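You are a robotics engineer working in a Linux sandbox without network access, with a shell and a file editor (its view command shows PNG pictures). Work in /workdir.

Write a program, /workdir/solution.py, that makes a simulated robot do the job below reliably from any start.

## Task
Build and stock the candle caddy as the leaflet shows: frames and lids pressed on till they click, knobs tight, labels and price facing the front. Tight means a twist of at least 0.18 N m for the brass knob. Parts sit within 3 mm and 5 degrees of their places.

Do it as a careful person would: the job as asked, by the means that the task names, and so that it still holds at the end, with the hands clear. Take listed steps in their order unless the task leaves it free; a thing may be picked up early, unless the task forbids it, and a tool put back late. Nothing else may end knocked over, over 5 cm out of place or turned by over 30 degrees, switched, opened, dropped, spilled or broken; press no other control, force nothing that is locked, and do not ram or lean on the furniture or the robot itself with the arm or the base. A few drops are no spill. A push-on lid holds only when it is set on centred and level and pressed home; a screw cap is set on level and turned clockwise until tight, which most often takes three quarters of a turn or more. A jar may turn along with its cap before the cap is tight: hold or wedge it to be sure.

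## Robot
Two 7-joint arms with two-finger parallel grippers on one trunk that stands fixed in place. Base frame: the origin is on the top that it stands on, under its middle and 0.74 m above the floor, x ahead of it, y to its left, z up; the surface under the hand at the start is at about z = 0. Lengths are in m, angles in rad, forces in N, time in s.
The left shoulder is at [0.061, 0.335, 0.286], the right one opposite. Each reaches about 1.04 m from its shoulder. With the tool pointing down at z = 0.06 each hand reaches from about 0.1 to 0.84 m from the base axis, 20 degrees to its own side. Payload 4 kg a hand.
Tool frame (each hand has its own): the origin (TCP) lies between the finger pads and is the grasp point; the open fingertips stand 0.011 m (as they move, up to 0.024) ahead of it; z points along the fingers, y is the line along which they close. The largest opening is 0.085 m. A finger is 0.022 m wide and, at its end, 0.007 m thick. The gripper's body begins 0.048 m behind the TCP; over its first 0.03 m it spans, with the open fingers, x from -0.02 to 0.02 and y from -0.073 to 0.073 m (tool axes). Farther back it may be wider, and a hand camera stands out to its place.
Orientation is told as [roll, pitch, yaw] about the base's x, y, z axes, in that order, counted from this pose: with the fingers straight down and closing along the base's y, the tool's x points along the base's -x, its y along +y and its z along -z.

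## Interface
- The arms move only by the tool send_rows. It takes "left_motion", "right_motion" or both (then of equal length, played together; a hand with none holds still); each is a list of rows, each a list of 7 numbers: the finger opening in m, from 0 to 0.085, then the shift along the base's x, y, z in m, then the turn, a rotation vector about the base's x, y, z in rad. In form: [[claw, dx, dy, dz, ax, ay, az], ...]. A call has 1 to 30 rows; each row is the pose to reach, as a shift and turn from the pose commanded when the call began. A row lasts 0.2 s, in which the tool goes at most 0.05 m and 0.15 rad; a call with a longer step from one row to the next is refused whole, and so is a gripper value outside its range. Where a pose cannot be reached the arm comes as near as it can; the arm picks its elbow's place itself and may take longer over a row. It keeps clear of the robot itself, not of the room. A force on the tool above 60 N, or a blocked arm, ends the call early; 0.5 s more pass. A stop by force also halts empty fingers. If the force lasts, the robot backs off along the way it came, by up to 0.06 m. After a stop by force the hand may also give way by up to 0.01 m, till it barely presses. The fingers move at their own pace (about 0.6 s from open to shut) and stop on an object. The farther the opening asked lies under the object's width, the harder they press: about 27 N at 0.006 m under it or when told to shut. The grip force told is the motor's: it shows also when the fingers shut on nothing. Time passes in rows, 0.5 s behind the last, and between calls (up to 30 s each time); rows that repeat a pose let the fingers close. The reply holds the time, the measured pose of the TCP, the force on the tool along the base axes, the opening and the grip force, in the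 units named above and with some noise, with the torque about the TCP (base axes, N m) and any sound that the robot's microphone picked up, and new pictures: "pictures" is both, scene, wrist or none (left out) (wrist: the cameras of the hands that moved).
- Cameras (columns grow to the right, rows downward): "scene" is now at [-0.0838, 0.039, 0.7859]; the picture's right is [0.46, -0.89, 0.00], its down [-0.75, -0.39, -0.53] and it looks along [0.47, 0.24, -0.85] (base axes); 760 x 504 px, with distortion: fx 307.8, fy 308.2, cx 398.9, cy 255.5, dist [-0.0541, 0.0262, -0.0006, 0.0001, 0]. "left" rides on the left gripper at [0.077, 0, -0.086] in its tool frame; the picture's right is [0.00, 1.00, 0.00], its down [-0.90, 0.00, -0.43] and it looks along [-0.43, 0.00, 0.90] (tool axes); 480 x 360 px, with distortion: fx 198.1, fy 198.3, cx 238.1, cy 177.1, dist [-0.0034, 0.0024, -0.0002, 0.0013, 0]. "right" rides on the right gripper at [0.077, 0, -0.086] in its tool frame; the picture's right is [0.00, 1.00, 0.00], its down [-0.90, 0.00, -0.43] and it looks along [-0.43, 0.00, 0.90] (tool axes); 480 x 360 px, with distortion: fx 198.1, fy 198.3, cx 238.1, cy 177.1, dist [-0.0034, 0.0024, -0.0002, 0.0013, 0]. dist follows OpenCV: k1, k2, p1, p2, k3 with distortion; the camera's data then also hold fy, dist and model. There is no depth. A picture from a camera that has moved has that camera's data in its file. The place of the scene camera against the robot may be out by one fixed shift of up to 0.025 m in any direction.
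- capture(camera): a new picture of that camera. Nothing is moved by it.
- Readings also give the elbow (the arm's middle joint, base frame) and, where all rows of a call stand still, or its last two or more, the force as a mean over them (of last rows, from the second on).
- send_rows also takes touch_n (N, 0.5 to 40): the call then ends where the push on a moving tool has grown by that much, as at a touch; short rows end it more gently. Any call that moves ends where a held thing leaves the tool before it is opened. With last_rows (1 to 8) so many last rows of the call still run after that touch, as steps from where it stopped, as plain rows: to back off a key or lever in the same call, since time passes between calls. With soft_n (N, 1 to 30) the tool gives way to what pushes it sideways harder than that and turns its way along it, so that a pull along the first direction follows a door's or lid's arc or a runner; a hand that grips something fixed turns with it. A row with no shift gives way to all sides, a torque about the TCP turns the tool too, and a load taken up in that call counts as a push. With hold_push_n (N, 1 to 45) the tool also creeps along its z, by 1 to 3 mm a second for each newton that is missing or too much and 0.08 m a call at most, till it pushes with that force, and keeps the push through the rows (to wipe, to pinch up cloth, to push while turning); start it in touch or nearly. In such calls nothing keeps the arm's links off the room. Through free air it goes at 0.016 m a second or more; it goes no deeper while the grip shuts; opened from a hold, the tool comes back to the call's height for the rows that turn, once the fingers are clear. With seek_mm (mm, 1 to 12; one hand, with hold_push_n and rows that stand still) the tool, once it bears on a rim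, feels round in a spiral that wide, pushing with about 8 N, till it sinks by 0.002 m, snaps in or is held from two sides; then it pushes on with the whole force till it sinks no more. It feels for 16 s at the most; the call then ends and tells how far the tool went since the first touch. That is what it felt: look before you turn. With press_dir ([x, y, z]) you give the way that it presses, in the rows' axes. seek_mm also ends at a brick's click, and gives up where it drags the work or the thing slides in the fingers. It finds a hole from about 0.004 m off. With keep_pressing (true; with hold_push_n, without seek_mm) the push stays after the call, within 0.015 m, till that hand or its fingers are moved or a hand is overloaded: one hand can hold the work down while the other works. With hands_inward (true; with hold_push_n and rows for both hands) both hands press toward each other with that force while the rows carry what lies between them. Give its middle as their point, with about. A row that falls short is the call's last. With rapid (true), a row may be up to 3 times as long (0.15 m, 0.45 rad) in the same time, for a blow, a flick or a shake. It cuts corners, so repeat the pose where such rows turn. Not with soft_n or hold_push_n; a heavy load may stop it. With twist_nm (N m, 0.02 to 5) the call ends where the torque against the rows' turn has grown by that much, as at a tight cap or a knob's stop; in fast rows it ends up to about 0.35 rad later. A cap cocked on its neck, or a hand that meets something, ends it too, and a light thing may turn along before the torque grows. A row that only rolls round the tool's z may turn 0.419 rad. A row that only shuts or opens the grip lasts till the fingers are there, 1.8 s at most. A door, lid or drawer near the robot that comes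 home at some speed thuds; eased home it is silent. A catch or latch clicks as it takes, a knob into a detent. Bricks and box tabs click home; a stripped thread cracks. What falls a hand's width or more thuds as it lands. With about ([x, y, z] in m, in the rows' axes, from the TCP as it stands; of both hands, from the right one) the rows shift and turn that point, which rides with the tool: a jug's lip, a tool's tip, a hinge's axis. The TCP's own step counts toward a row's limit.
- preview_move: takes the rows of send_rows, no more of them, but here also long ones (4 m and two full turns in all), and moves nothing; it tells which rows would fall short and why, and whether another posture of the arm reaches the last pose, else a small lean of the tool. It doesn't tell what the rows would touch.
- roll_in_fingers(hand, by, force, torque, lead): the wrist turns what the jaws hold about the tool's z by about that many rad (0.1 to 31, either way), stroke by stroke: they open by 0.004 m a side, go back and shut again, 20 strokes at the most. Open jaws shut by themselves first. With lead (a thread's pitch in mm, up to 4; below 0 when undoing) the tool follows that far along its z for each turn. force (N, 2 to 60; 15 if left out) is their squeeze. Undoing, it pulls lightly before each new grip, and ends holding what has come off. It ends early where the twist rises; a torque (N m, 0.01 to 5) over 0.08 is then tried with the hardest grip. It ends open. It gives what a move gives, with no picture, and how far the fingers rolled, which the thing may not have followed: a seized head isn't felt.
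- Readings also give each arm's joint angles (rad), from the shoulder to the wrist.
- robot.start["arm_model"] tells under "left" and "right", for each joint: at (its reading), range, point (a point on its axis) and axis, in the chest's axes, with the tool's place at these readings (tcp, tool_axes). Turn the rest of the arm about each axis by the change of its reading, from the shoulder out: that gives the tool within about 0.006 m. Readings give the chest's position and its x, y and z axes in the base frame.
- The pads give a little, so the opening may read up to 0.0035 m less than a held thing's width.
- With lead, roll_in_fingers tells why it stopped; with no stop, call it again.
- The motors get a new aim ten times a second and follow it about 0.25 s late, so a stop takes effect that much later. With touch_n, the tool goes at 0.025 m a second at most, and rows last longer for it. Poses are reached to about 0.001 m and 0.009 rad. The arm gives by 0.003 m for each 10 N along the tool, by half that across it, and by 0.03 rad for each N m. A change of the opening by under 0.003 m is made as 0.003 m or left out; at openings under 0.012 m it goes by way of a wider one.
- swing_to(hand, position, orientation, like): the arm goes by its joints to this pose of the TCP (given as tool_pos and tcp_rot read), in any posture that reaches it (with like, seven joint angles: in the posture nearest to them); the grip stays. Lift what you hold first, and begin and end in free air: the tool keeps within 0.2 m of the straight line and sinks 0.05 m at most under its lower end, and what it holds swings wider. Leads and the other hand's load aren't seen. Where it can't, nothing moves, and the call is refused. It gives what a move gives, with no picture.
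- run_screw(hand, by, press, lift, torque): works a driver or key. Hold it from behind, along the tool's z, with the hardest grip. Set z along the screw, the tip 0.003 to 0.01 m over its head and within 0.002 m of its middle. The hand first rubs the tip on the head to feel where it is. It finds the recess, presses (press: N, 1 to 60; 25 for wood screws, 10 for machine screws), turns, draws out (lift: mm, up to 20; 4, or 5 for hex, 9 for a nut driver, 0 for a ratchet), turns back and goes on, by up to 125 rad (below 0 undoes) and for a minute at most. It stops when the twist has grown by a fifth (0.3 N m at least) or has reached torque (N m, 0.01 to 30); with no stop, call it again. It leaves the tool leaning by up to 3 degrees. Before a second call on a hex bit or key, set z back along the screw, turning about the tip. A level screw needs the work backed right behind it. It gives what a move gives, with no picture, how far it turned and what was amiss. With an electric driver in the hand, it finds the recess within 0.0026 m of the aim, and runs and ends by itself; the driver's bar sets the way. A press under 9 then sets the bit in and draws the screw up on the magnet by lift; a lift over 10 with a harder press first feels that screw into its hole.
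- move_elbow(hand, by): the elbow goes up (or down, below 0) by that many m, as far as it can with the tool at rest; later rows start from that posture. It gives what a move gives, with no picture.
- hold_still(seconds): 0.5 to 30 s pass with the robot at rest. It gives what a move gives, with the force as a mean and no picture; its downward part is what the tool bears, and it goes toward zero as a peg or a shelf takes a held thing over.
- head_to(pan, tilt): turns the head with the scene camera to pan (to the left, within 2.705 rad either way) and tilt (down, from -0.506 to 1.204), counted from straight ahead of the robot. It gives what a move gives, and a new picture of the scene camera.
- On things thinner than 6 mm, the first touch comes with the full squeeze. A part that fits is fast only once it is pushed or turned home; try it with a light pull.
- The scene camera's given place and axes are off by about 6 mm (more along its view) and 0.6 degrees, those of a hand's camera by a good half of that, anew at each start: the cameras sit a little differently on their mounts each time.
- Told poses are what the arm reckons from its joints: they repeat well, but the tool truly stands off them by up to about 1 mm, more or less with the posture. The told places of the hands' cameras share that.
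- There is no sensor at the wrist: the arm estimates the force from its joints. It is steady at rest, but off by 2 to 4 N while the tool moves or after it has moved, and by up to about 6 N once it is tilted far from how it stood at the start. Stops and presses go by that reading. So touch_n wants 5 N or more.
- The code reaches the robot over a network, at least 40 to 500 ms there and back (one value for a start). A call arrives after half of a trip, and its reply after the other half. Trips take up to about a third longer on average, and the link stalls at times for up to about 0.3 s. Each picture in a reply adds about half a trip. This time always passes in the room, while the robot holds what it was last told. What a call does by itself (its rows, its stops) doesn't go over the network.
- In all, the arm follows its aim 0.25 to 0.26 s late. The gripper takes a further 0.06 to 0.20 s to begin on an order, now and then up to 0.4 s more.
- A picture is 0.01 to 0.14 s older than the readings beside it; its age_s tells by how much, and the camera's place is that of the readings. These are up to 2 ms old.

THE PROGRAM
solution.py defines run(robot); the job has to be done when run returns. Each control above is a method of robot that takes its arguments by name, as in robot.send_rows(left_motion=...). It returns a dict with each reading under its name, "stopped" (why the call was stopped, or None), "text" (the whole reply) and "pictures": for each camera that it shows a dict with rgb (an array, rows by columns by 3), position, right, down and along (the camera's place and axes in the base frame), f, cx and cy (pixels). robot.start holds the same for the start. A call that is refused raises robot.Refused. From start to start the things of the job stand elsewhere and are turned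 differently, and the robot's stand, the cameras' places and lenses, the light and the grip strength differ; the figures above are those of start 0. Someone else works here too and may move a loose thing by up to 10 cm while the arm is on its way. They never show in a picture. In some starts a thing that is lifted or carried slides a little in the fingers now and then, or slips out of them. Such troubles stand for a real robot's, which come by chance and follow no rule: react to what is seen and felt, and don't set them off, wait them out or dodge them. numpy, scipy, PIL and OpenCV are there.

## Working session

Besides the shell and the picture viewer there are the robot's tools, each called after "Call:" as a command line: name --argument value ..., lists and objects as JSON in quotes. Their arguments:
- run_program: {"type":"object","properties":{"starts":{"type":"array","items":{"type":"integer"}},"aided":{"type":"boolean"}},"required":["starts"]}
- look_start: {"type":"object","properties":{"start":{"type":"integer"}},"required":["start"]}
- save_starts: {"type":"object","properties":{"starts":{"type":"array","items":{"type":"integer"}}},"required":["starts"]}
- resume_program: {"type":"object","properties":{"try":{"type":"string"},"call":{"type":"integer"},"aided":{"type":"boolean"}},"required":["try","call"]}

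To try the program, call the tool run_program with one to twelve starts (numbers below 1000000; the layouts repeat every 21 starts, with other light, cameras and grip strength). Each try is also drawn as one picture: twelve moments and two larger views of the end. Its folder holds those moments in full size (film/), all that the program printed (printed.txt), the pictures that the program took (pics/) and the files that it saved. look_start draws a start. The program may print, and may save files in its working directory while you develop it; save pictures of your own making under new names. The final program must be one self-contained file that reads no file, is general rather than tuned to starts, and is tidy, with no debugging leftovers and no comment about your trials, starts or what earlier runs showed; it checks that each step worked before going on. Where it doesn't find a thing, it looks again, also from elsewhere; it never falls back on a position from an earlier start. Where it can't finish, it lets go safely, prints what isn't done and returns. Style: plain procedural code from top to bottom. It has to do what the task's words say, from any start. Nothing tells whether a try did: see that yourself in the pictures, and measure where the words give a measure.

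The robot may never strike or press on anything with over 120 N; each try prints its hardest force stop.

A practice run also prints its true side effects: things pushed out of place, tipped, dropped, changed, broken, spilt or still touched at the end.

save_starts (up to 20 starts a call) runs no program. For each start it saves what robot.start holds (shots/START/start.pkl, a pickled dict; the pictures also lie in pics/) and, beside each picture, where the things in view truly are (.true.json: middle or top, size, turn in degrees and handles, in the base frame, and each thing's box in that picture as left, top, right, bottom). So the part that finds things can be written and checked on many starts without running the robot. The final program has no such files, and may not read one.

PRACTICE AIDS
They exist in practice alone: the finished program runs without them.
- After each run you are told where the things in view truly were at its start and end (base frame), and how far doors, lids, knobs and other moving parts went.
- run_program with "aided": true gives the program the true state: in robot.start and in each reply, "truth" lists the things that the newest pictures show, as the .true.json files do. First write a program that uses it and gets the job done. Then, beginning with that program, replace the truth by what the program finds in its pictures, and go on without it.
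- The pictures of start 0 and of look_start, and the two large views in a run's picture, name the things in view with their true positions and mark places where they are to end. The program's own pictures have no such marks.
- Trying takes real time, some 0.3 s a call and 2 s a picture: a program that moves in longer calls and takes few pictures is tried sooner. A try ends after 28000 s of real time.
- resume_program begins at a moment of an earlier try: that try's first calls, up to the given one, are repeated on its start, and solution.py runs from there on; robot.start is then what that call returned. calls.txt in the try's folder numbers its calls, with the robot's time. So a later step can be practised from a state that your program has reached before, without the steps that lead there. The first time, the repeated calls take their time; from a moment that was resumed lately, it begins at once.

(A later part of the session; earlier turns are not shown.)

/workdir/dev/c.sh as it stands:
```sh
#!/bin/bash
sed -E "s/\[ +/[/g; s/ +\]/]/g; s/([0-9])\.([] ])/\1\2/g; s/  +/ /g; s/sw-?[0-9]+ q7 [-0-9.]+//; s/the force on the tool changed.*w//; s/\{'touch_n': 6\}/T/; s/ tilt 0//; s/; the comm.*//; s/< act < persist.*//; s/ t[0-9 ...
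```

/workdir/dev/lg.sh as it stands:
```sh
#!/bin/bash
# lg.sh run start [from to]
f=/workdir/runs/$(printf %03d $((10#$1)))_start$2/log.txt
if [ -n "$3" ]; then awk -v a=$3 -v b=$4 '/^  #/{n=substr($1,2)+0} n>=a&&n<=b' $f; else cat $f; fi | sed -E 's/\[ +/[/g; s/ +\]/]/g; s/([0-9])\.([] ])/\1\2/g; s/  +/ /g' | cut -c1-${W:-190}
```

Call:
run_program --starts '[126,127,128,129,130,131,132,133,134,135,136,137]' --aided true

```text
start 126: the program ran to its end; ended at 1266 s after 574 calls; force stops 0; side effects: none; picture: runs/045_start126/film.png
truly, at the start (base frame, m): caddy base middle [0.374, 0.226, 0.018], turned 86.0 degrees; upper tier middle [0.513, 0.259, 0.014], turned 91.0 degrees; wooden handle bar middle [0.18, 0.222, 0.008], turned -94.0 degrees; small brown candle middle [0.438, 0.478, 0.031], turned 98.0 degrees; small green candle middle [0.421, 0.565, 0.031], turned 43.0 degrees; small brown candle middle [0.344, 0.687, 0.031], turned 103.0 degrees; small green candle middle [0.281, 0.519, 0.031], turned 104.0 degrees; small brown candle middle [0.243, 0.618, 0.031], turned 174.0 degrees; chalk price sign middle [0.553, 0.686, 0.023], turned 111.0 degrees; end frame middle [0.278, -0.141, 0.131], turned 82.0 degrees; brass knob middle [0.571, 0.471, 0.012], turned 115.0 degrees; end frame middle [0.29, -0.052, 0.131], turned 82.0 degrees; brass knob middle [0.544, 0.552, 0.012], turned 101.0 degrees; small candle lid middle [0.564, 0.027, 0.009], turned 107.0 degrees; small candle lid middle [0.528, -0.05, 0.009], turned 111.0 degrees; small candle lid middle [0.563, -0.187, 0.009], turned 86.0 degrees
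truly, at the end (base frame, m): caddy base middle [0.374, 0.225, 0.018], turned 86.0 degrees; upper tier middle [0.366, 0.224, 0.142], turned 85.0 degrees; wooden handle bar middle [0.366, 0.225, 0.242], turned -94.0 degrees; small brown candle middle [0.361, 0.141, 0.043], turned 86.0 degrees; small green candle middle [0.362, 0.175, 0.162], turned 85.0 degrees; small brown candle middle [0.369, 0.274, 0.162], turned 85.0 degrees; small green candle middle [0.367, 0.225, 0.043], turned 86.0 degrees; small brown candle middle [0.372, 0.31, 0.043], turned 86.0 degrees; chalk price sign middle [0.423, 0.221, 0.025], turned 86.0 degrees; end frame middle [0.377, 0.37, 0.137], turned 86.0 degrees; brass knob middle [0.356, 0.081, 0.262], turned 45.0 degrees; end frame middle [0.356, 0.081, 0.137], turned 86.0 degrees; brass knob middle [0.377, 0.37, 0.262], turned -172.0 degrees; small candle lid middle [0.367, 0.225, 0.077], turned 102.0 degrees; small candle lid middle [0.372, 0.31, 0.077], turned 130.0 degrees; small candle lid middle [0.369, 0.274, 0.196], turned 125.0 degrees
The caddy is built and stocked.

start 127: the program ran to its end; ended at 1628 s after 652 calls; force stops 0; side effects: none; picture: runs/045_start127/film.png
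truly, at the start (base frame, m): caddy base middle [0.306, 0.222, 0.018], turned -107.0 degrees; upper tier middle [0.479, 0.245, 0.014], turned 79.0 degrees; wooden handle bar middle [0.12, 0.095, 0.008], turned -101.0 degrees; small brown candle middle [0.388, 0.476, 0.031], turned 98.0 degrees; small green candle middle [0.392, 0.562, 0.031], turned 48.0 degrees; small brown candle middle [0.293, 0.683, 0.031], turned 28.0 degrees; small green candle middle [0.219, 0.52, 0.031], turned 104.0 degrees; small brown candle middle [0.287, 0.604, 0.031], turned 55.0 degrees; chalk price sign middle [0.496, 0.702, 0.023], turned 67.0 degrees; end frame middle [0.268, -0.124, 0.131], turned 78.0 degrees; brass knob middle [0.466, 0.438, 0.012], turned 106.0 degrees; end frame middle [0.286, -0.036, 0.131], turned 78.0 degrees; brass knob middle [0.542, 0.539, 0.012], turned 88.0 degrees; small candle lid middle [0.508, 0.001, 0.009], turned 86.0 degrees; small candle lid middle [0.523, -0.076, 0.009], turned -48.0 degrees; small candle lid middle [0.484, -0.155, 0.009], turned 96.0 degrees
truly, at the end (base frame, m): caddy base middle [0.306, 0.222, 0.018], turned -107.0 degrees; upper tier middle [0.312, 0.219, 0.142], turned 73.0 degrees; wooden handle bar middle [0.314, 0.219, 0.242], turned -106.0 degrees; small brown candle middle [0.337, 0.301, 0.043], turned -108.0 degrees; small green candle middle [0.314, 0.219, 0.043], turned -106.0 degrees; small brown candle middle [0.299, 0.171, 0.162], turned -107.0 degrees; small green candle middle [0.327, 0.266, 0.162], turned -106.0 degrees; small brown candle middle [0.288, 0.138, 0.043], turned -106.0 degrees; chalk price sign middle [0.258, 0.236, 0.025], turned -107.0 degrees; end frame middle [0.271, 0.081, 0.137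], turned 73.0 degrees; brass knob middle [0.354, 0.359, 0.262], turned 96.0 degrees; end frame middle [0.354, 0.359, 0.137], turned 73.0 degrees; brass knob middle [0.271, 0.081, 0.262], turned 51.0 degrees; small candle lid middle [0.314, 0.219, 0.077], turned 91.0 degrees; small candle lid middle [0.327, 0.266, 0.196], turned -19.0 degrees; small candle lid middle [0.299, 0.171, 0.196], turned 124.0 degrees
Trying again: the green candle is not where it was
The caddy is built and stocked.

start 128: the program ran to its end; ended at 1657 s after 698 calls; force stops 0; side effects: none; picture: runs/045_start128/film.png
truly, at the start (base frame, m): caddy base middle [0.37, 0.21, 0.018], turned 89.0 degrees; upper tier middle [0.569, 0.286, 0.014], turned 85.0 degrees; wooden handle bar middle [0.232, 0.249, 0.008], turned 100.0 degrees; small brown candle middle [0.453, 0.446, 0.031], turned 102.0 degrees; small green candle middle [0.441, 0.56, 0.031], turned 41.0 degrees; small brown candle middle [0.431, 0.647, 0.031], turned -88.0 degrees; small green candle middle [0.35, 0.534, 0.031], turned 163.0 degrees; small brown candle middle [0.348, 0.608, 0.031], turned 89.0 degrees; chalk price sign middle [0.543, 0.654, 0.023], turned 130.0 degrees; end frame middle [0.234, -0.144, 0.131], turned 98.0 degrees; brass knob middle [0.578, 0.512, 0.012], turned 88.0 degrees; end frame middle [0.221, -0.055, 0.131], turned 98.0 degrees; brass knob middle [0.588, 0.567, 0.012], turned 116.0 degrees; small candle lid middle [0.535, 0.045, 0.009], turned 59.0 degrees; small candle lid middle [0.562, -0.068, 0.009], turned 74.0 degrees; small candle lid middle [0.467, -0.22, 0.009], turned 57.0 degrees
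truly, at the end (base frame, m): caddy base middle [0.37, 0.21, 0.018], turned 89.0 degrees; upper tier middle [0.363, 0.211, 0.142], turned 90.0 degrees; wooden handle bar middle [0.364, 0.211, 0.242], turned 89.0 degrees; small brown candle middle [0.363, 0.124, 0.043], turned 89.0 degrees; small green candle middle [0.363, 0.209, 0.043], turned 89.0 degrees; small brown candle middle [0.363, 0.294, 0.043], turned 88.0 degrees; small green candle middle [0.362, 0.161, 0.162], turned 89.0 degrees; small brown candle middle [0.364, 0.26, 0.162], turned 90.0 degrees; chalk price sign middle [0.42, 0.209, 0.025], turned 90.0 degrees; end frame middle [0.365, 0.355, 0.137], turned 89.0 degrees; brass knob middle [0.361, 0.065, 0.262], turned 167.0 degrees; end frame middle [0.361, 0.065, 0.137], turned 90.0 degrees; brass knob middle [0.365, 0.355, 0.262], turned -129.0 degrees; small candle lid middle [0.363, 0.209, 0.077], turned 58.0 degrees; small candle lid middle [0.363, 0.294, 0.077], turned 96.0 degrees; small candle lid middle [0.364, 0.26, 0.196], turned 101.0 degrees
Trying again: the green candle has slipped out
Trying again: the knob has slipped out
solution.py:1970: UserWarning: Gimbal lock detected. Setting third angle to zero since it is not possible to uniquely determine all angles.
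  inner=_G[name]; _G[name]=lambda *a,**k: f(inner,*a,**k)
The caddy is built and stocked.

start 129: the program ran to its end; ended at 1486 s after 623 calls; force stops 0; side effects: none; picture: runs/045_start129/film.png
truly, at the start (base frame, m): caddy base middle [0.39, 0.274, 0.018], turned 90.0 degrees; upper tier middle [0.568, 0.233, 0.014], turned 93.0 degrees; wooden handle bar middle [0.266, 0.256, 0.008], turned -101.0 degrees; small brown candle middle [0.432, 0.488, 0.031], turned -16.0 degrees; small green candle middle [0.418, 0.569, 0.031], turned 30.0 degrees; small brown candle middle [0.368, 0.7, 0.031], turned 99.0 degrees; small green candle middle [0.305, 0.525, 0.031], turned 80.0 degrees; small brown candle middle [0.329, 0.617, 0.031], turned 148.0 degrees; chalk price sign middle [0.459, 0.672, 0.023], turned 126.0 degrees; end frame middle [0.257, -0.073, 0.131], turned 124.0 degrees; brass knob middle [0.567, 0.521, 0.012], turned 87.0 degrees; end frame middle [0.206, 0.001, 0.131], turned 124.0 degrees; brass knob middle [0.543, 0.463, 0.012], turned 86.0 degrees; small candle lid middle [0.528, 0.015, 0.009], turned 76.0 degrees; small candle lid middle [0.551, -0.068, 0.009], turned 93.0 degrees; small candle lid middle [0.525, -0.167, 0.009], turned -58.0 degrees
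truly, at the end (base frame, m): caddy base middle [0.39, 0.274, 0.018], turned 90.0 degrees; upper tier middle [0.383, 0.274, 0.142], turned 90.0 degrees; wooden handle bar middle [0.382, 0.274, 0.242], turned -91.0 degrees; small brown candle middle [0.383, 0.189, 0.043], turned 90.0 degrees; small green candle middle [0.383, 0.224, 0.162], turned 91.0 degrees; small brown candle middle [0.383, 0.324, 0.162], turned 90.0 degrees; small green candle middle [0.382, 0.273, 0.043], turned 90.0 degrees; small brown candle middle [0.384, 0.359, 0.043], turned 90.0 degrees; chalk price sign middle [0.44, 0.274, 0.025], turned 89.0 degrees; end frame middle [0.383, 0.419, 0.137], turned -90.0 degrees; brass knob middle [0.383, 0.419, 0.262], turned 68.0 degrees; end frame middle [0.382, 0.129, 0.137], turned 90.0 degrees; brass knob middle [0.382, 0.129, 0.262], turned 22.0 degrees; small candle lid middle [0.382, 0.273, 0.077], turned 104.0 degrees; small candle lid middle [0.384, 0.359, 0.077], turned 137.0 degrees; small candle lid middle [0.383, 0.324, 0.196], turned -15.0 degrees
Trying again: the brown candle has slipped out
Trying again: the frame has slipped out
The caddy is built and stocked.

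start 130: the program ran to its end; ended at 520 s after 192 calls; force stops 0; side effects: none; picture: runs/045_start130/film.png
truly, at the start (base frame, m): caddy base middle [0.357, 0.212, 0.018], turned 113.0 degrees; upper tier middle [0.525, 0.303, 0.014], turned 92.0 degrees; wooden handle bar middle [0.199, 0.242, 0.008], turned 86.0 degrees; small brown candle middle [0.404, 0.475, 0.031], turned 31.0 degrees; small green candle middle [0.379, 0.578, 0.031], turned -70.0 degrees; small brown candle middle [0.385, 0.681, 0.031], turned 93.0 degrees; small green candle middle [0.227, 0.533, 0.031], turned 74.0 degrees; small brown candle middle [0.262, 0.636, 0.031], turned 150.0 degrees; chalk price sign middle [0.478, 0.681, 0.023], turned 74.0 degrees; end frame middle [0.241, -0.113, 0.131], turned 87.0 degrees; brass knob middle [0.531, 0.51, 0.012], turned 87.0 degrees; end frame middle [0.246, -0.023, 0.131], turned 87.0 degrees; brass knob middle [0.48, 0.522, 0.012], turned 82.0 degrees; small candle lid middle [0.526, 0.064, 0.009], turned 91.0 degrees; small candle lid middle [0.48, -0.008, 0.009], turned 105.0 degrees; small candle lid middle [0.481, -0.197, 0.009], turned 104.0 degrees
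truly, at the end (base frame, m): caddy base middle [0.357, 0.212, 0.018], turned 113.0 degrees; upper tier middle [0.531, 0.304, 0.014], turned 90.0 degrees; wooden handle bar middle [0.199, 0.242, 0.008], turned 86.0 degrees; small brown candle middle [0.46, 0.379, 0.024], turned 178.0 degrees; small green candle middle [0.379, 0.578, 0.031], turned -70.0 degrees; small brown candle middle [0.385, 0.681, 0.031], turned 93.0 degrees; small green candle middle [0.227, 0.533, 0.031], turned 74.0 degrees; small brown candle middle [0.262, 0.636, 0.031], turned 150.0 degrees; chalk price sign middle [0.478, 0.681, 0.023], turned 74.0 degrees; end frame middle [0.241, -0.113, 0.131], turned 87.0 degrees; brass knob middle [0.531, 0.51, 0.012], turned 87.0 degrees; end frame middle [0.246, -0.023, 0.131], turned 87.0 degrees; brass knob middle [0.48, 0.522, 0.012], turned 82.0 degrees; small candle lid middle [0.526, 0.064, 0.009], turned 91.0 degrees; small candle lid middle [0.48, -0.008, 0.009], turned 105.0 degrees; small candle lid middle [0.481, -0.197, 0.009], turned 104.0 degrees
Trying again: the brown candle has slipped out
solution.py:1970: UserWarning: Gimbal lock detected. Setting third angle to zero since it is not possible to uniquely determine all angles.
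  inner=_G[name]; _G[name]=lambda *a,**k: f(inner,*a,**k)
Trying again: the fingers have missed the brown candle
Trying again: the fingers have missed the brown candle
Trying again: the fingers have missed the brown candle
Trying again: the fingers have missed the brown candle
Trying again: no hand can bring the brown candle to its place
Trying again: no hand can bring the brown candle to its place
Trying again: no hand can bring the brown candle to its place
Trying again: no hand can bring the brown candle to its place
Trying again: no hand can bring the brown candle to its place
Trying again: no hand can bring the brown candle to its place
Trying again: no hand can bring the brown candle to its place
Stopped: no hand can bring the brown candle to its place. Not done: left lower candle, middle lower candle, right lower candle, left lower lid, middle lower lid, right lower lid, left frame, right frame, upper tier, left upper candle, right upper candle, left upper lid, right upper lid, handle bar, left knob, right knob, price sign.

start 131: the program ran to its end; ended at 1356 s after 571 calls; force stops 0; side effects: none; picture: runs/045_start131/film.png
truly, at the start (base frame, m): caddy base middle [0.389, 0.217, 0.018], turned 100.0 degrees; upper tier middle [0.543, 0.264, 0.014], turned 89.0 degrees; wooden handle bar middle [0.212, 0.377, 0.008], turned 81.0 degrees; small brown candle middle [0.446, 0.468, 0.031], turned 122.0 degrees; small green candle middle [0.424, 0.551, 0.031], turned 35.0 degrees; small brown candle middle [0.458, 0.66, 0.031], turned 179.0 degrees; small green candle middle [0.323, 0.476, 0.031], turned 147.0 degrees; small brown candle middle [0.303, 0.567, 0.031], turned -72.0 degrees; chalk price sign middle [0.563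, 0.663, 0.023], turned 64.0 degrees; end frame middle [0.25, -0.143, 0.131], turned 78.0 degrees; brass knob middle [0.574, 0.48, 0.012], turned 71.0 degrees; end frame middle [0.268, -0.055, 0.131], turned 78.0 degrees; brass knob middle [0.58, 0.563, 0.012], turned 98.0 degrees; small candle lid middle [0.532, 0.029, 0.009], turned 85.0 degrees; small candle lid middle [0.572, -0.061, 0.009], turned -93.0 degrees; small candle lid middle [0.445, -0.191, 0.009], turned 85.0 degrees
truly, at the end (base frame, m): caddy base middle [0.389, 0.217, 0.018], turned 100.0 degrees; upper tier middle [0.382, 0.215, 0.142], turned 100.0 degrees; wooden handle bar middle [0.381, 0.216, 0.242], turned -80.0 degrees; small brown candle middle [0.397, 0.132, 0.043], turned 101.0 degrees; small green candle middle [0.391, 0.165, 0.162], turned 100.0 degrees; small brown candle middle [0.373, 0.264, 0.162], turned 101.0 degrees; small green candle middle [0.381, 0.215, 0.043], turned 100.0 degrees; small brown candle middle [0.367, 0.299, 0.043], turned 99.0 degrees; chalk price sign middle [0.439, 0.225, 0.025], turned 100.0 degrees; end frame middle [0.356, 0.358, 0.137], turned 100.0 degrees; brass knob middle [0.408, 0.073, 0.262], turned -4.0 degrees; end frame middle [0.408, 0.073, 0.137], turned 100.0 degrees; brass knob middle [0.356, 0.358, 0.262], turned -157.0 degrees; small candle lid middle [0.381, 0.215, 0.077], turned 95.0 degrees; small candle lid middle [0.391, 0.165, 0.196], turned -84.0 degrees; small candle lid middle [0.373, 0.263, 0.196], turned 144.0 degrees
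The caddy is built and stocked.

start 132: the program ran to its end; ended at 1625 s after 719 calls; force stops 0; side effects: none; picture: runs/045_start132/film.png
truly, at the start (base frame, m): caddy base middle [0.252, 0.19, 0.018], turned 92.0 degrees; upper tier middle [0.41, 0.184, 0.014], turned 84.0 degrees; wooden handle bar middle [0.147, 0.177, 0.008], turned -88.0 degrees; small brown candle middle [0.281, 0.428, 0.031], turned 132.0 degrees; small green candle middle [0.198, 0.389, 0.031], turned -104.0 degrees; small brown candle middle [0.271, 0.645, 0.031], turned 124.0 degrees; small green candle middle [0.204, 0.461, 0.031], turned 78.0 degrees; small brown candle middle [0.094, 0.511, 0.031], turned 111.0 degrees; chalk price sign middle [0.357, 0.632, 0.023], turned 68.0 degrees; end frame middle [0.119, -0.178, 0.131], turned 97.0 degrees; brass knob middle [0.416, 0.433, 0.012], turned 79.0 degrees; end frame middle [0.108, -0.088, 0.131], turned 97.0 degrees; brass knob middle [0.296, 0.536, 0.012], turned 81.0 degrees; small candle lid middle [0.393, -0.048, 0.009], turned 86.0 degrees; small candle lid middle [0.379, -0.121, 0.009], turned 97.0 degrees; small candle lid middle [0.419, -0.204, 0.009], turned -46.0 degrees
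truly, at the end (base frame, m): caddy base middle [0.252, 0.189, 0.018], turned 92.0 degrees; upper tier middle [0.245, 0.19, 0.142], turned 92.0 degrees; wooden handle bar middle [0.244, 0.19, 0.242], turned 92.0 degrees; small brown candle middle [0.243, 0.274, 0.043], turned 92.0 degrees; small green candle middle [0.247, 0.189, 0.043], turned 92.0 degrees; small brown candle middle [0.248, 0.104, 0.043], turned 92.0 degrees; small green candle middle [0.247, 0.14, 0.162], turned 92.0 degrees; small brown candle middle [0.244, 0.24, 0.162], turned 93.0 degrees; chalk price sign middle [0.303, 0.19, 0.025], turned 91.0 degrees; end frame middle [0.241, 0.334, 0.137], turned 91.0 degrees; brass knob middle [0.249, 0.045, 0.262], turned 129.0 degrees; end frame middle [0.249, 0.045, 0.137], turned 92.0 degrees; brass knob middle [0.241, 0.334, 0.262], turned -162.0 degrees; small candle lid middle [0.247, 0.189, 0.077], turned 89.0 degrees; small candle lid middle [0.243, 0.274, 0.077], turned 127.0 degrees; small candle lid middle [0.244, 0.24, 0.196], turned -21.0 degrees
Trying again: the fingers have missed the lid
Trying again: the lid is not where it was
The caddy is built and stocked.

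start 133: the program ran to its end; ended at 1311 s after 578 calls; force stops 0; side effects: none; picture: runs/045_start133/film.png
truly, at the start (base frame, m): caddy base middle [0.37, 0.24, 0.018], turned 94.0 degrees; upper tier middle [0.555, 0.257, 0.014], turned 99.0 degrees; wooden handle bar middle [0.232, 0.228, 0.008], turned 104.0 degrees; small brown candle middle [0.445, 0.456, 0.031], turned -89.0 degrees; small green candle middle [0.458, 0.556, 0.031], turned 45.0 degrees; small brown candle middle [0.318, 0.701, 0.031], turned -44.0 degrees; small green candle middle [0.271, 0.505, 0.031], turned 101.0 degrees; small brown candle middle [0.354, 0.574, 0.031], turned 173.0 degrees; chalk price sign middle [0.557, 0.619, 0.023], turned 59.0 degrees; end frame middle [0.303, -0.16, 0.131], turned 117.0 degrees; brass knob middle [0.596, 0.455, 0.012], turned 111.0 degrees; end frame middle [0.262, -0.08, 0.131], turned 117.0 degrees; brass knob middle [0.544, 0.462, 0.012], turned 69.0 degrees; small candle lid middle [0.491, 0.05, 0.009], turned 94.0 degrees; small candle lid middle [0.568, -0.063, 0.009], turned 49.0 degrees; small candle lid middle [0.543, -0.188, 0.009], turned 95.0 degrees
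truly, at the end (base frame, m): caddy base middle [0.37, 0.24, 0.018], turned 94.0 degrees; upper tier middle [0.364, 0.238, 0.142], turned 94.0 degrees; wooden handle bar middle [0.365, 0.239, 0.242], turned 94.0 degrees; small brown candle middle [0.369, 0.156, 0.043], turned 93.0 degrees; small green candle middle [0.363, 0.238, 0.043], turned 94.0 degrees; small brown candle middle [0.359, 0.289, 0.162], turned 95.0 degrees; small green candle middle [0.367, 0.188, 0.162], turned 94.0 degrees; small brown candle middle [0.358, 0.324, 0.043], turned 95.0 degrees; chalk price sign middle [0.421, 0.243, 0.025], turned 94.0 degrees; end frame middle [0.353, 0.384, 0.137], turned -86.0 degrees; brass knob middle [0.353, 0.384, 0.262], turned -106.0 degrees; end frame middle [0.374, 0.095, 0.137], turned 94.0 degrees; brass knob middle [0.374, 0.095, 0.262], turned 32.0 degrees; small candle lid middle [0.363, 0.238, 0.077], turned 98.0 degrees; small candle lid middle [0.358, 0.324, 0.077], turned 77.0 degrees; small candle lid middle [0.359, 0.289, 0.196], turned 113.0 degrees
The caddy is built and stocked.

start 134: the program ran to its end; ended at 2279 s after 846 calls; force stops 0; side effects: none; picture: runs/045_start134/film.png
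truly, at the start (base frame, m): caddy base middle [0.356, 0.227, 0.018], turned 90.0 degrees; upper tier middle [0.551, 0.293, 0.014], turned 88.0 degrees; wooden handle bar middle [0.181, 0.273, 0.008], turned 90.0 degrees; small brown candle middle [0.443, 0.49, 0.031], turned 150.0 degrees; small green candle middle [0.434, 0.573, 0.031], turned 48.0 degrees; small brown candle middle [0.453, 0.664, 0.031], turned 78.0 degrees; small green candle middle [0.232, 0.536, 0.031], turned 94.0 degrees; small brown candle middle [0.333, 0.518, 0.031], turned 169.0 degrees; chalk price sign middle [0.526, 0.695, 0.023], turned 101.0 degrees; end frame middle [0.195, -0.064, 0.131], turned 82.0 degrees; brass knob middle [0.53, 0.482, 0.012], turned 91.0 degrees; end frame middle [0.208, 0.025, 0.131], turned 82.0 degrees; brass knob middle [0.526, 0.561, 0.012], turned -129.0 degrees; small candle lid middle [0.462, 0.13, 0.009], turned 101.0 degrees; small candle lid middle [0.501, 0.056, 0.009], turned 81.0 degrees; small candle lid middle [0.566, -0.065, 0.009], turned 110.0 degrees
truly, at the end (base frame, m): caddy base middle [0.356, 0.227, 0.018], turned 90.0 degrees; upper tier middle [0.349, 0.226, 0.142], turned 90.0 degrees; wooden handle bar middle [0.349, 0.226, 0.242], turned 90.0 degrees; small brown candle middle [0.349, 0.142, 0.043], turned 91.0 degrees; small green candle middle [0.349, 0.225, 0.043], turned 90.0 degrees; small brown candle middle [0.348, 0.277, 0.162], turned 90.0 degrees; small green candle middle [0.349, 0.177, 0.162], turned 91.0 degrees; small brown candle middle [0.348, 0.312, 0.043], turned 90.0 degrees; chalk price sign middle [0.406, 0.228, 0.025], turned 91.0 degrees; end frame middle [0.348, 0.372, 0.137], turned 90.0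 degrees; brass knob middle [0.35, 0.082, 0.262], turned 1.0 degrees; end frame middle [0.35, 0.082, 0.137], turned 90.0 degrees; brass knob middle [0.348, 0.372, 0.262], turned -138.0 degrees; small candle lid middle [0.349, 0.142, 0.077], turned 101.0 degrees; small candle lid middle [0.348, 0.312, 0.077], turned 105.0 degrees; small candle lid middle [0.348, 0.277, 0.196], turned 132.0 degrees
Trying again: the green candle is not where it was
Trying again: the green candle has slipped out
solution.py:1970: UserWarning: Gimbal lock detected. Setting third angle to zero since it is not possible to uniquely determine all angles.
  inner=_G[name]; _G[name]=lambda *a,**k: f(inner,*a,**k)
Trying again: the green candle has slipped out
Trying again: the knob has slipped out
The caddy is built and stocked.

start 135: the program ran to its end; ended at 2077 s after 868 calls; force stops 0; side effects: none; picture: runs/045_start135/film.png
truly, at the start (base frame, m): caddy base middle [0.356, 0.222, 0.018], turned -100.0 degrees; upper tier middle [0.51, 0.236, 0.014], turned 90.0 degrees; wooden handle bar middle [0.171, 0.199, 0.008], turned 86.0 degrees; small brown candle middle [0.375, 0.44, 0.031], turned 125.0 degrees; small green candle middle [0.392, 0.529, 0.031], turned 52.0 degrees; small brown candle middle [0.405, 0.649, 0.031], turned 67.0 degrees; small green candle middle [0.253, 0.444, 0.031], turned 77.0 degrees; small brown candle middle [0.244, 0.541, 0.031], turned 115.0 degrees; chalk price sign middle [0.501, 0.583, 0.023], turned 120.0 degrees; end frame middle [0.246, -0.194, 0.131], turned 114.0 degrees; brass knob middle [0.535, 0.429, 0.012], turned 96.0 degrees; end frame middle [0.209, -0.111, 0.131], turned 114.0 degrees; brass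 knob middle [0.486, 0.439, 0.012], turned 67.0 degrees; small candle lid middle [0.51, -0.007, 0.009], turned 98.0 degrees; small candle lid middle [0.525, -0.11, 0.009], turned 102.0 degrees; small candle lid middle [0.427, -0.224, 0.009], turned 83.0 degrees
truly, at the end (base frame, m): caddy base middle [0.359, 0.22, 0.018], turned -100.0 degrees; upper tier middle [0.366, 0.219, 0.142], turned 80.0 degrees; wooden handle bar middle [0.365, 0.218, 0.242], turned 80.0 degrees; small brown candle middle [0.382, 0.303, 0.043], turned -101.0 degrees; small green candle middle [0.366, 0.219, 0.043], turned -99.0 degrees; small brown candle middle [0.355, 0.17, 0.162], turned -100.0 degrees; small green candle middle [0.372, 0.269, 0.162], turned -101.0 degrees; small brown candle middle [0.352, 0.135, 0.043], turned -100.0 degrees; chalk price sign middle [0.309, 0.229, 0.025], turned -100.0 degrees; end frame middle [0.341, 0.076, 0.137], turned 80.0 degrees; brass knob middle [0.341, 0.076, 0.262], turned 85.0 degrees; end frame middle [0.391, 0.362, 0.137], turned -100.0 degrees; brass knob middle [0.391, 0.362, 0.262], turned 60.0 degrees; small candle lid middle [0.366, 0.219, 0.077], turned 111.0 degrees; small candle lid middle [0.372, 0.269, 0.197], turned 134.0 degrees; small candle lid middle [0.355, 0.17, 0.196], turned 94.0 degrees
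Not done: a frame has not clicked back.

start 136: the program ran to its end; ended at 1281 s after 579 calls; force stops 0; side effects: none; picture: runs/045_start136/film.png
truly, at the start (base frame, m): caddy base middle [0.297, 0.232, 0.018], turned 80.0 degrees; upper tier middle [0.449, 0.277, 0.014], turned 92.0 degrees; wooden handle bar middle [0.161, 0.358, 0.008], turned -88.0 degrees; small brown candle middle [0.342, 0.488, 0.031], turned 136.0 degrees; small green candle middle [0.315, 0.57, 0.031], turned 59.0 degrees; small brown candle middle [0.356, 0.686, 0.031], turned 116.0 degrees; small green candle middle [0.262, 0.451, 0.031], turned 62.0 degrees; small brown candle middle [0.232, 0.581, 0.031], turned 143.0 degrees; chalk price sign middle [0.477, 0.678, 0.023], turned 59.0 degrees; end frame middle [0.248, -0.095, 0.131], turned 119.0 degrees; brass knob middle [0.463, 0.481, 0.012], turned -115.0 degrees; end frame middle [0.204, -0.016, 0.131], turned 119.0 degrees; brass knob middle [0.493, 0.576, 0.012], turned 119.0 degrees; small candle lid middle [0.457, 0.056, 0.009], turned 77.0 degrees; small candle lid middle [0.427, -0.045, 0.009], turned 98.0 degrees; small candle lid middle [0.445, -0.192, 0.009], turned 86.0 degrees
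truly, at the end (base frame, m): caddy base middle [0.297, 0.233, 0.018], turned 80.0 degrees; upper tier middle [0.29, 0.234, 0.142], turned 80.0 degrees; wooden handle bar middle [0.29, 0.233, 0.242], turned -99.0 degrees; small brown candle middle [0.276, 0.15, 0.043], turned 81.0 degrees; small green candle middle [0.281, 0.185, 0.162], turned 81.0 degrees; small brown candle middle [0.297, 0.284, 0.162], turned 80.0 degrees; small green candle middle [0.29, 0.233, 0.043], turned 81.0 degrees; small brown candle middle [0.304, 0.318, 0.043], turned 80.0 degrees; chalk price sign middle [0.346, 0.224, 0.025], turned 80.0 degrees; end frame middle [0.314, 0.377, 0.137], turned -100.0 degrees; brass knob middle [0.266, 0.091, 0.262], turned 147.0 degrees; end frame middle [0.266, 0.091, 0.137], turned 81.0 degrees; brass knob middle [0.314, 0.377, 0.262], turned -161.0 degrees; small candle lid middle [0.29, 0.233, 0.077], turned 91.0 degrees; small candle lid middle [0.304, 0.318, 0.077], turned 157.0 degrees; small candle lid middle [0.297, 0.284, 0.196], turned 121.0 degrees
The caddy is built and stocked.

start 137: the program ran to its end; ended at 1429 s after 642 calls; force stops 0; side effects: none; picture: runs/045_start137/film.png
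truly, at the start (base frame, m): caddy base middle [0.344, 0.206, 0.018], turned -79.0 degrees; upper tier middle [0.516, 0.232, 0.014], turned 95.0 degrees; wooden handle bar middle [0.205, 0.206, 0.008], turned 82.0 degrees; small brown candle middle [0.386, 0.424, 0.031], turned 137.0 degrees; small green candle middle [0.367, 0.584, 0.031], turned 41.0 degrees; small brown candle middle [0.394, 0.673, 0.031], turned 76.0 degrees; small green candle middle [0.279, 0.463, 0.031], turned 88.0 degrees; small brown candle middle [0.25, 0.554, 0.031], turned 165.0 degrees; chalk price sign middle [0.531, 0.683, 0.023], turned 85.0 degrees; end frame middle [0.262, -0.114, 0.131], turned 75.0 degrees; brass knob middle [0.482, 0.482, 0.012], turned 69.0 degrees; end frame middle [0.286, -0.027, 0.131], turned 75.0 degrees; brass knob middle [0.451, 0.571, 0.012], turned 119.0 degrees; small candle lid middle [0.539, 0.024, 0.009], turned 95.0 degrees; small candle lid middle [0.476, -0.051, 0.009], turned 85.0 degrees; small candle lid middle [0.441, -0.194, 0.009], turned 78.0 degrees
truly, at the end (base frame, m): caddy base middle [0.344, 0.205, 0.018], turned -79.0 degrees; upper tier middle [0.351, 0.207, 0.142], turned 101.0 degrees; wooden handle bar middle [0.35, 0.207, 0.242], turned 101.0 degrees; small brown candle middle [0.335, 0.29, 0.043], turned -77.0 degrees; small green candle middle [0.351, 0.208, 0.043], turned -78.0 degrees; small brown candle middle [0.36, 0.157, 0.162], turned -77.0 degrees; small green candle middle [0.341, 0.254, 0.162], turned -78.0 degrees; small brown candle middle [0.367, 0.124, 0.043], turned -79.0 degrees; chalk price sign middle [0.294, 0.195, 0.025], turned -79.0 degrees; end frame middle [0.379, 0.065, 0.137], turned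 101.0 degrees; brass knob middle [0.323, 0.349, 0.262], turned 36.0 degrees; end frame middle [0.323, 0.349, 0.137], turned 102.0 degrees; brass knob middle [0.379, 0.065, 0.262], turned 85.0 degrees; small candle lid middle [0.351, 0.208, 0.077], turned 101.0 degrees; small candle lid middle [0.367, 0.124, 0.077], turned 97.0 degrees; small candle lid middle [0.36, 0.157, 0.196], turned 113.0 degrees
The caddy is built and stocked.
```

```bash
cd /workdir; grep -n "HEARD\|^== " runs/045_start135/log.txt | sed 's/F\[.*HEARD/HEARD/; s/ real.*//' | cut -c1-130 | tail -42
```

```text
87:== install brown candle call 85 t159
130:== install green candle call 115 t216
166:== install brown candle call 140 t263
209:== install lid call 168 t315
236:  #188 t349 l 10 {'hold_push_n': 24} p[379.  306.3 108.7] HEARD snap
250:== install lid call 193 t361
278:  #213 t397 l 10 {'hold_push_n': 24} p[363.7 218.9 108.5] HEARD snap
291:== install lid call 218 t409
318:  #238 t445 l 10 {'hold_push_n': 24} p[350.6 137.7 108.7] HEARD snap
329:== install frame call 242 t450
348:  #258 t485 l 10 {'hold_push_n': 24} p[388.6 363.8 213.6] HEARD snap
352:== install frame call 260 t489
374:  #279 t521 l 10 {'hold_push_n': 24} p[338.1  77.2 213.8] HEARD snap
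378:== install tier call 281 t524
407:== install green candle call 303 t565
452:== install brown candle call 339 t633
490:== install lid call 365 t678
521:  #389 t719 l 10 {'hold_push_n': 24} p[374.2 272.8 227.8] HEARD snap
538:  #402 t751 l 1  p[370.8 270.5 213.7] HEARD pop
547:== install lid call 407 t764
580:  #433 t809 l 10 {'hold_push_n': 24} p[354.4 169.5 228. ] HEARD snap
604:== install bar call 449 t850
635:== install knob call 477 t902
813:== install knob call 629 t1391
848:  #661 t1509 l roll_in_fingers {'by': 16, 'force': 20, 'lead': np.float64(1.0), 'torque': 0.25} p[339.3  78.3 281.2] HEARD pop
850:  #662 t1510 l 1  p[339.3  78.4 281.2] HEARD snap
989:== install sign call 781 t1886
```

```bash
cd /workdir && dev/lg.sh 045 130 85 190 | dev/c.sh | sed 's/moved.*at \[/at [/' | cut -c1-170 | head -90
```

```text
 #87 l 5 T p[403.9 474.8 51.6] F[1 -1 2] gap63.2  J-0.5,-0.1
 #88 l 1 p[403.8 474.8 51.7] F[0 -0 2] gap46.8  J-0.5,-0.1
 fit@90 brown candle q0.74 n129 x5 at [403.1 474.7 0] ERR -0.9 -0.3 0.0 yaw 0.0
 #91 l 3 p[403 474.5 111.8] F[-0 -0 -1] gap46.8  J-0.5,-0.2
 - set_down
 #92 l 14 p[431.3 271.4 141.9] F[2 1 0] gap39.3  J0.1,-0.1 STOP the held thing left the tool
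!!! MISHAP ('the brown candle has slipped out',) call 92 follow < travel < set_down < bring < install 
 #94 l 3 p[431.2 271.7 192.1] F[0 -0 1] gap39.3  J0.1,-0.1
 - search
 #95 l 5 p[493.2 245.7 308.2] F[-1 0 0] gap39.3  J0.1,-0.1
 fit@97 brown candle NONE q0.00 n0 x21 at [431.1 271.1 0] ERR -28.9 -107.9 2.0 yaw -99.4 tilt 90
 - examine brown candle 5 [613.7 133.7 23.4] [108 90 0]
 #98 l 7 p[602.8 104 242.6] F[0 1 2] gap39.3  J0.4,-0.1
 #99 l 3 p[603.1 104.8 143.9] F[-0 1 2] gap39.3  J0.3,-0.1
 #102 l 7 p[603.7 119.3 143.3] F[-0 -0 -1] gap39.3  J0.4,0.1
 #103 l 7 p[604.5 132.5 143.9] F[-0 1 -0] gap39.3  J0.3,0.2
 #104 l 4 p[604.2 138.2 139.1] F[0 0 1] gap39.3  J0.3,0.2
 #107 l 7 p[599.2 125.6 139.2] F[0 1 -0] gap39.3  J0.3,0.1
 #108 l 7 p[594.3 112.9 138.6] F[1 1 -0] gap39.3  J0.3,-0.0
 #109 l 7 p[589.6 100.2 139.2] F[1 1 -0] gap39.3  J0.4,-0.1
 #110 l 7 p[583.5 88.3 138.8] F[0 -1 0] gap39.3  J0.5,-0.2
 #111 l 5 p[580 80 139.7] F[1 -0 1] gap39.3  J0.4,-0.4
 examined@113 (1, 0) q0.12 n35 | (0, 0) q0.05 n13 -> None 28s
 - examine brown candle 4 [463.3 415.1 23.4] [96 90 0]
 #114 l 10 p[435.8 360 138.9] F[-0 -1 1] gap39.3  J-0.2,-0.3
 #117 l 17 p[492 371 138.9] F[-1 0 0] gap39.3  J0.0,0.0
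 #120 l 20 p[446.5 415 139.3] F[0 0 1] gap39.3  J-0.1,0.5
 examined@122 (1, 0) q0.48 n129 | (0, 0) q0.13 n30 -> [457.1 347.6 23.4] [-86.9 90 0] 27s
 TRUE middle err [-1.2 -0.1 -0.6] tilt 90 yaw 178.0
 - make_way
 - stand_up
 plan brown candle [0.457 0.348] None 1.3s
 plan brown candle [0.457 0.348] left e3.64 head -0 lean 0.9 1.5s
 plan brown candle [0.457 0.348] None 1.4s
 plan brown candle [0.457 0.348] None 0.8s
 plan brown candle [0.457 0.348] None 0.8s
 plan brown candle [0.457 0.348] None 2.1s
 plan brown candle [0.457 0.348] None 1.8s
 plan brown candle [0.457 0.348] None 1.3s
 plan brown candle [0.457 0.348] None 1.1s
 plan brown candle [0.457 0.348] None 1.0s
 plan brown candle [0.457 0.348] left e3.56 head -0 lean 0.9 0.7s
 plan brown candle [0.457 0.348] None 0.5s
 plan brown candle [0.457 0.348] left e4.29 head -0 lean 0.9 1.0s
 plan brown candle [0.457 0.348] left e4.37 head 180 lean 0.9 1.4s
 plan brown candle [0.457 0.348] left e4.14 head -0 lean 0.9 1.1s
 plan brown candle [0.457 0.348] left e4.37 head 180 lean 0.9 0.9s
 plan brown candle [0.457 0.348] left e4.24 head -0 lean 0.9 0.7s
 plan brown candle [0.457 0.348] left e4.39 head -0 lean 0.9 0.6s
 plan brown candle [0.457 0.348] left e4.35 head 180 lean 0.9 0.9s
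 plan brown candle [0.457 0.348] left e4.25 head -0 lean 0.9 0.9s
 plan brown candle [0.457 0.348] None 0.6s
 plan brown candle [0.457 0.348] left e4.29 head -0 lean 0.9 0.6s
 plan brown candle [0.457 0.348] None 0.9s
 plan brown candle [0.457 0.348] None 0.8s
 - fetch
 plan brown candle [0.457 0.348] left e3.56 head -0 lean 0.9 1.1s
 #123 l 7 p[459.5 393 92.4] F[1 2 1] gap63.2  J-0.4,0.3
 #124 l 5 {'touch_n': 7} p[459.5 393.7 46.3] F[1 2 -0] gap63.2  J-0.4,0.2 STOP 
 #125 l 1 p[459.6 393.7 46.5] F[1 2 -0] gap63.2  J-0.4,0.2
 #126 l 3 p[459.3 393 94] F[0 1 -2] gap63.2  J-0.4,0.3
!!! MISHAP ('the fingers have missed the brown candle',) call 126 fetch < carry < stand_up < take_up < bring < install 
 - search
 #127 l 12 p[459.1 445.2 309] F[0 -1 1] gap63.2  J0.0,0.4
 fit@129 brown candle q0.56 n33 x21 at [458.9 346.4 23.4] ERR -1.1 -32.6 25.4 yaw -90.7 tilt 90
 - examine brown candle 1 [458.9 346.4 23.4] [-87.3 90 0]
 #130 l 8 p[460.6 411.5 139.2] F[-0 1 1] gap63.2  J-0.2,0.3
 #133 l 21 p[442.7 382.7 138.9] F[-0 -1 0] gap63.2  J-0.1,-0.1
 #134 l 15 p[429.1 364.2 139.7] F[0 0 2] gap63.2  J-0.5,-0.6
 #137 l 20 p[492.1 363.8 139.4] F[-0 0 -1] gap63.2  J-0.0,-0.0
 examined@139 (1, 0) q0.55 n142 -> [458 347.5 23.4] [-87.4 90 0] 29s
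 TRUE middle err [-0.6 -0.3 -0.6] tilt 90 yaw 178.0
 - make_way
 - stand_up
 plan brown candle [0.458 0.347] None 0.7s
 plan brown candle [0.458 0.347] left e3.61 head -0 lean 0.9 0.8s
 plan brown candle [0.458 0.347] None 0.8s
 plan brown candle [0.458 0.347] None 0.7s
 plan brown candle [0.458 0.347] None 0.8s
 plan brown candle [0.458 0.347] None 0.8s
 plan brown candle [0.458 0.347] None 0.6s
 plan brown candle [0.458 0.347] None 0.6s
 plan brown candle [0.458 0.347] None 0.5s
 plan brown candle [0.458 0.347] None 0.5s
 plan brown candle [0.458 0.347] left e3.53 head -0 lean 0.9 0.6s
 plan brown candle [0.458 0.347] None 0.6s
 plan brown candle [0.458 0.347] left e4.26 head -0 lean 0.9 0.6s
 plan brown candle [0.458 0.347] left e4.35 head 180 lean 0.9 0.7s
 plan brown candle [0.458 0.347] left e4.11 head -0 lean 0.9 0.6s
 plan brown candle [0.458 0.347] left e4.34 head 180 lean 0.9 1.0s
```

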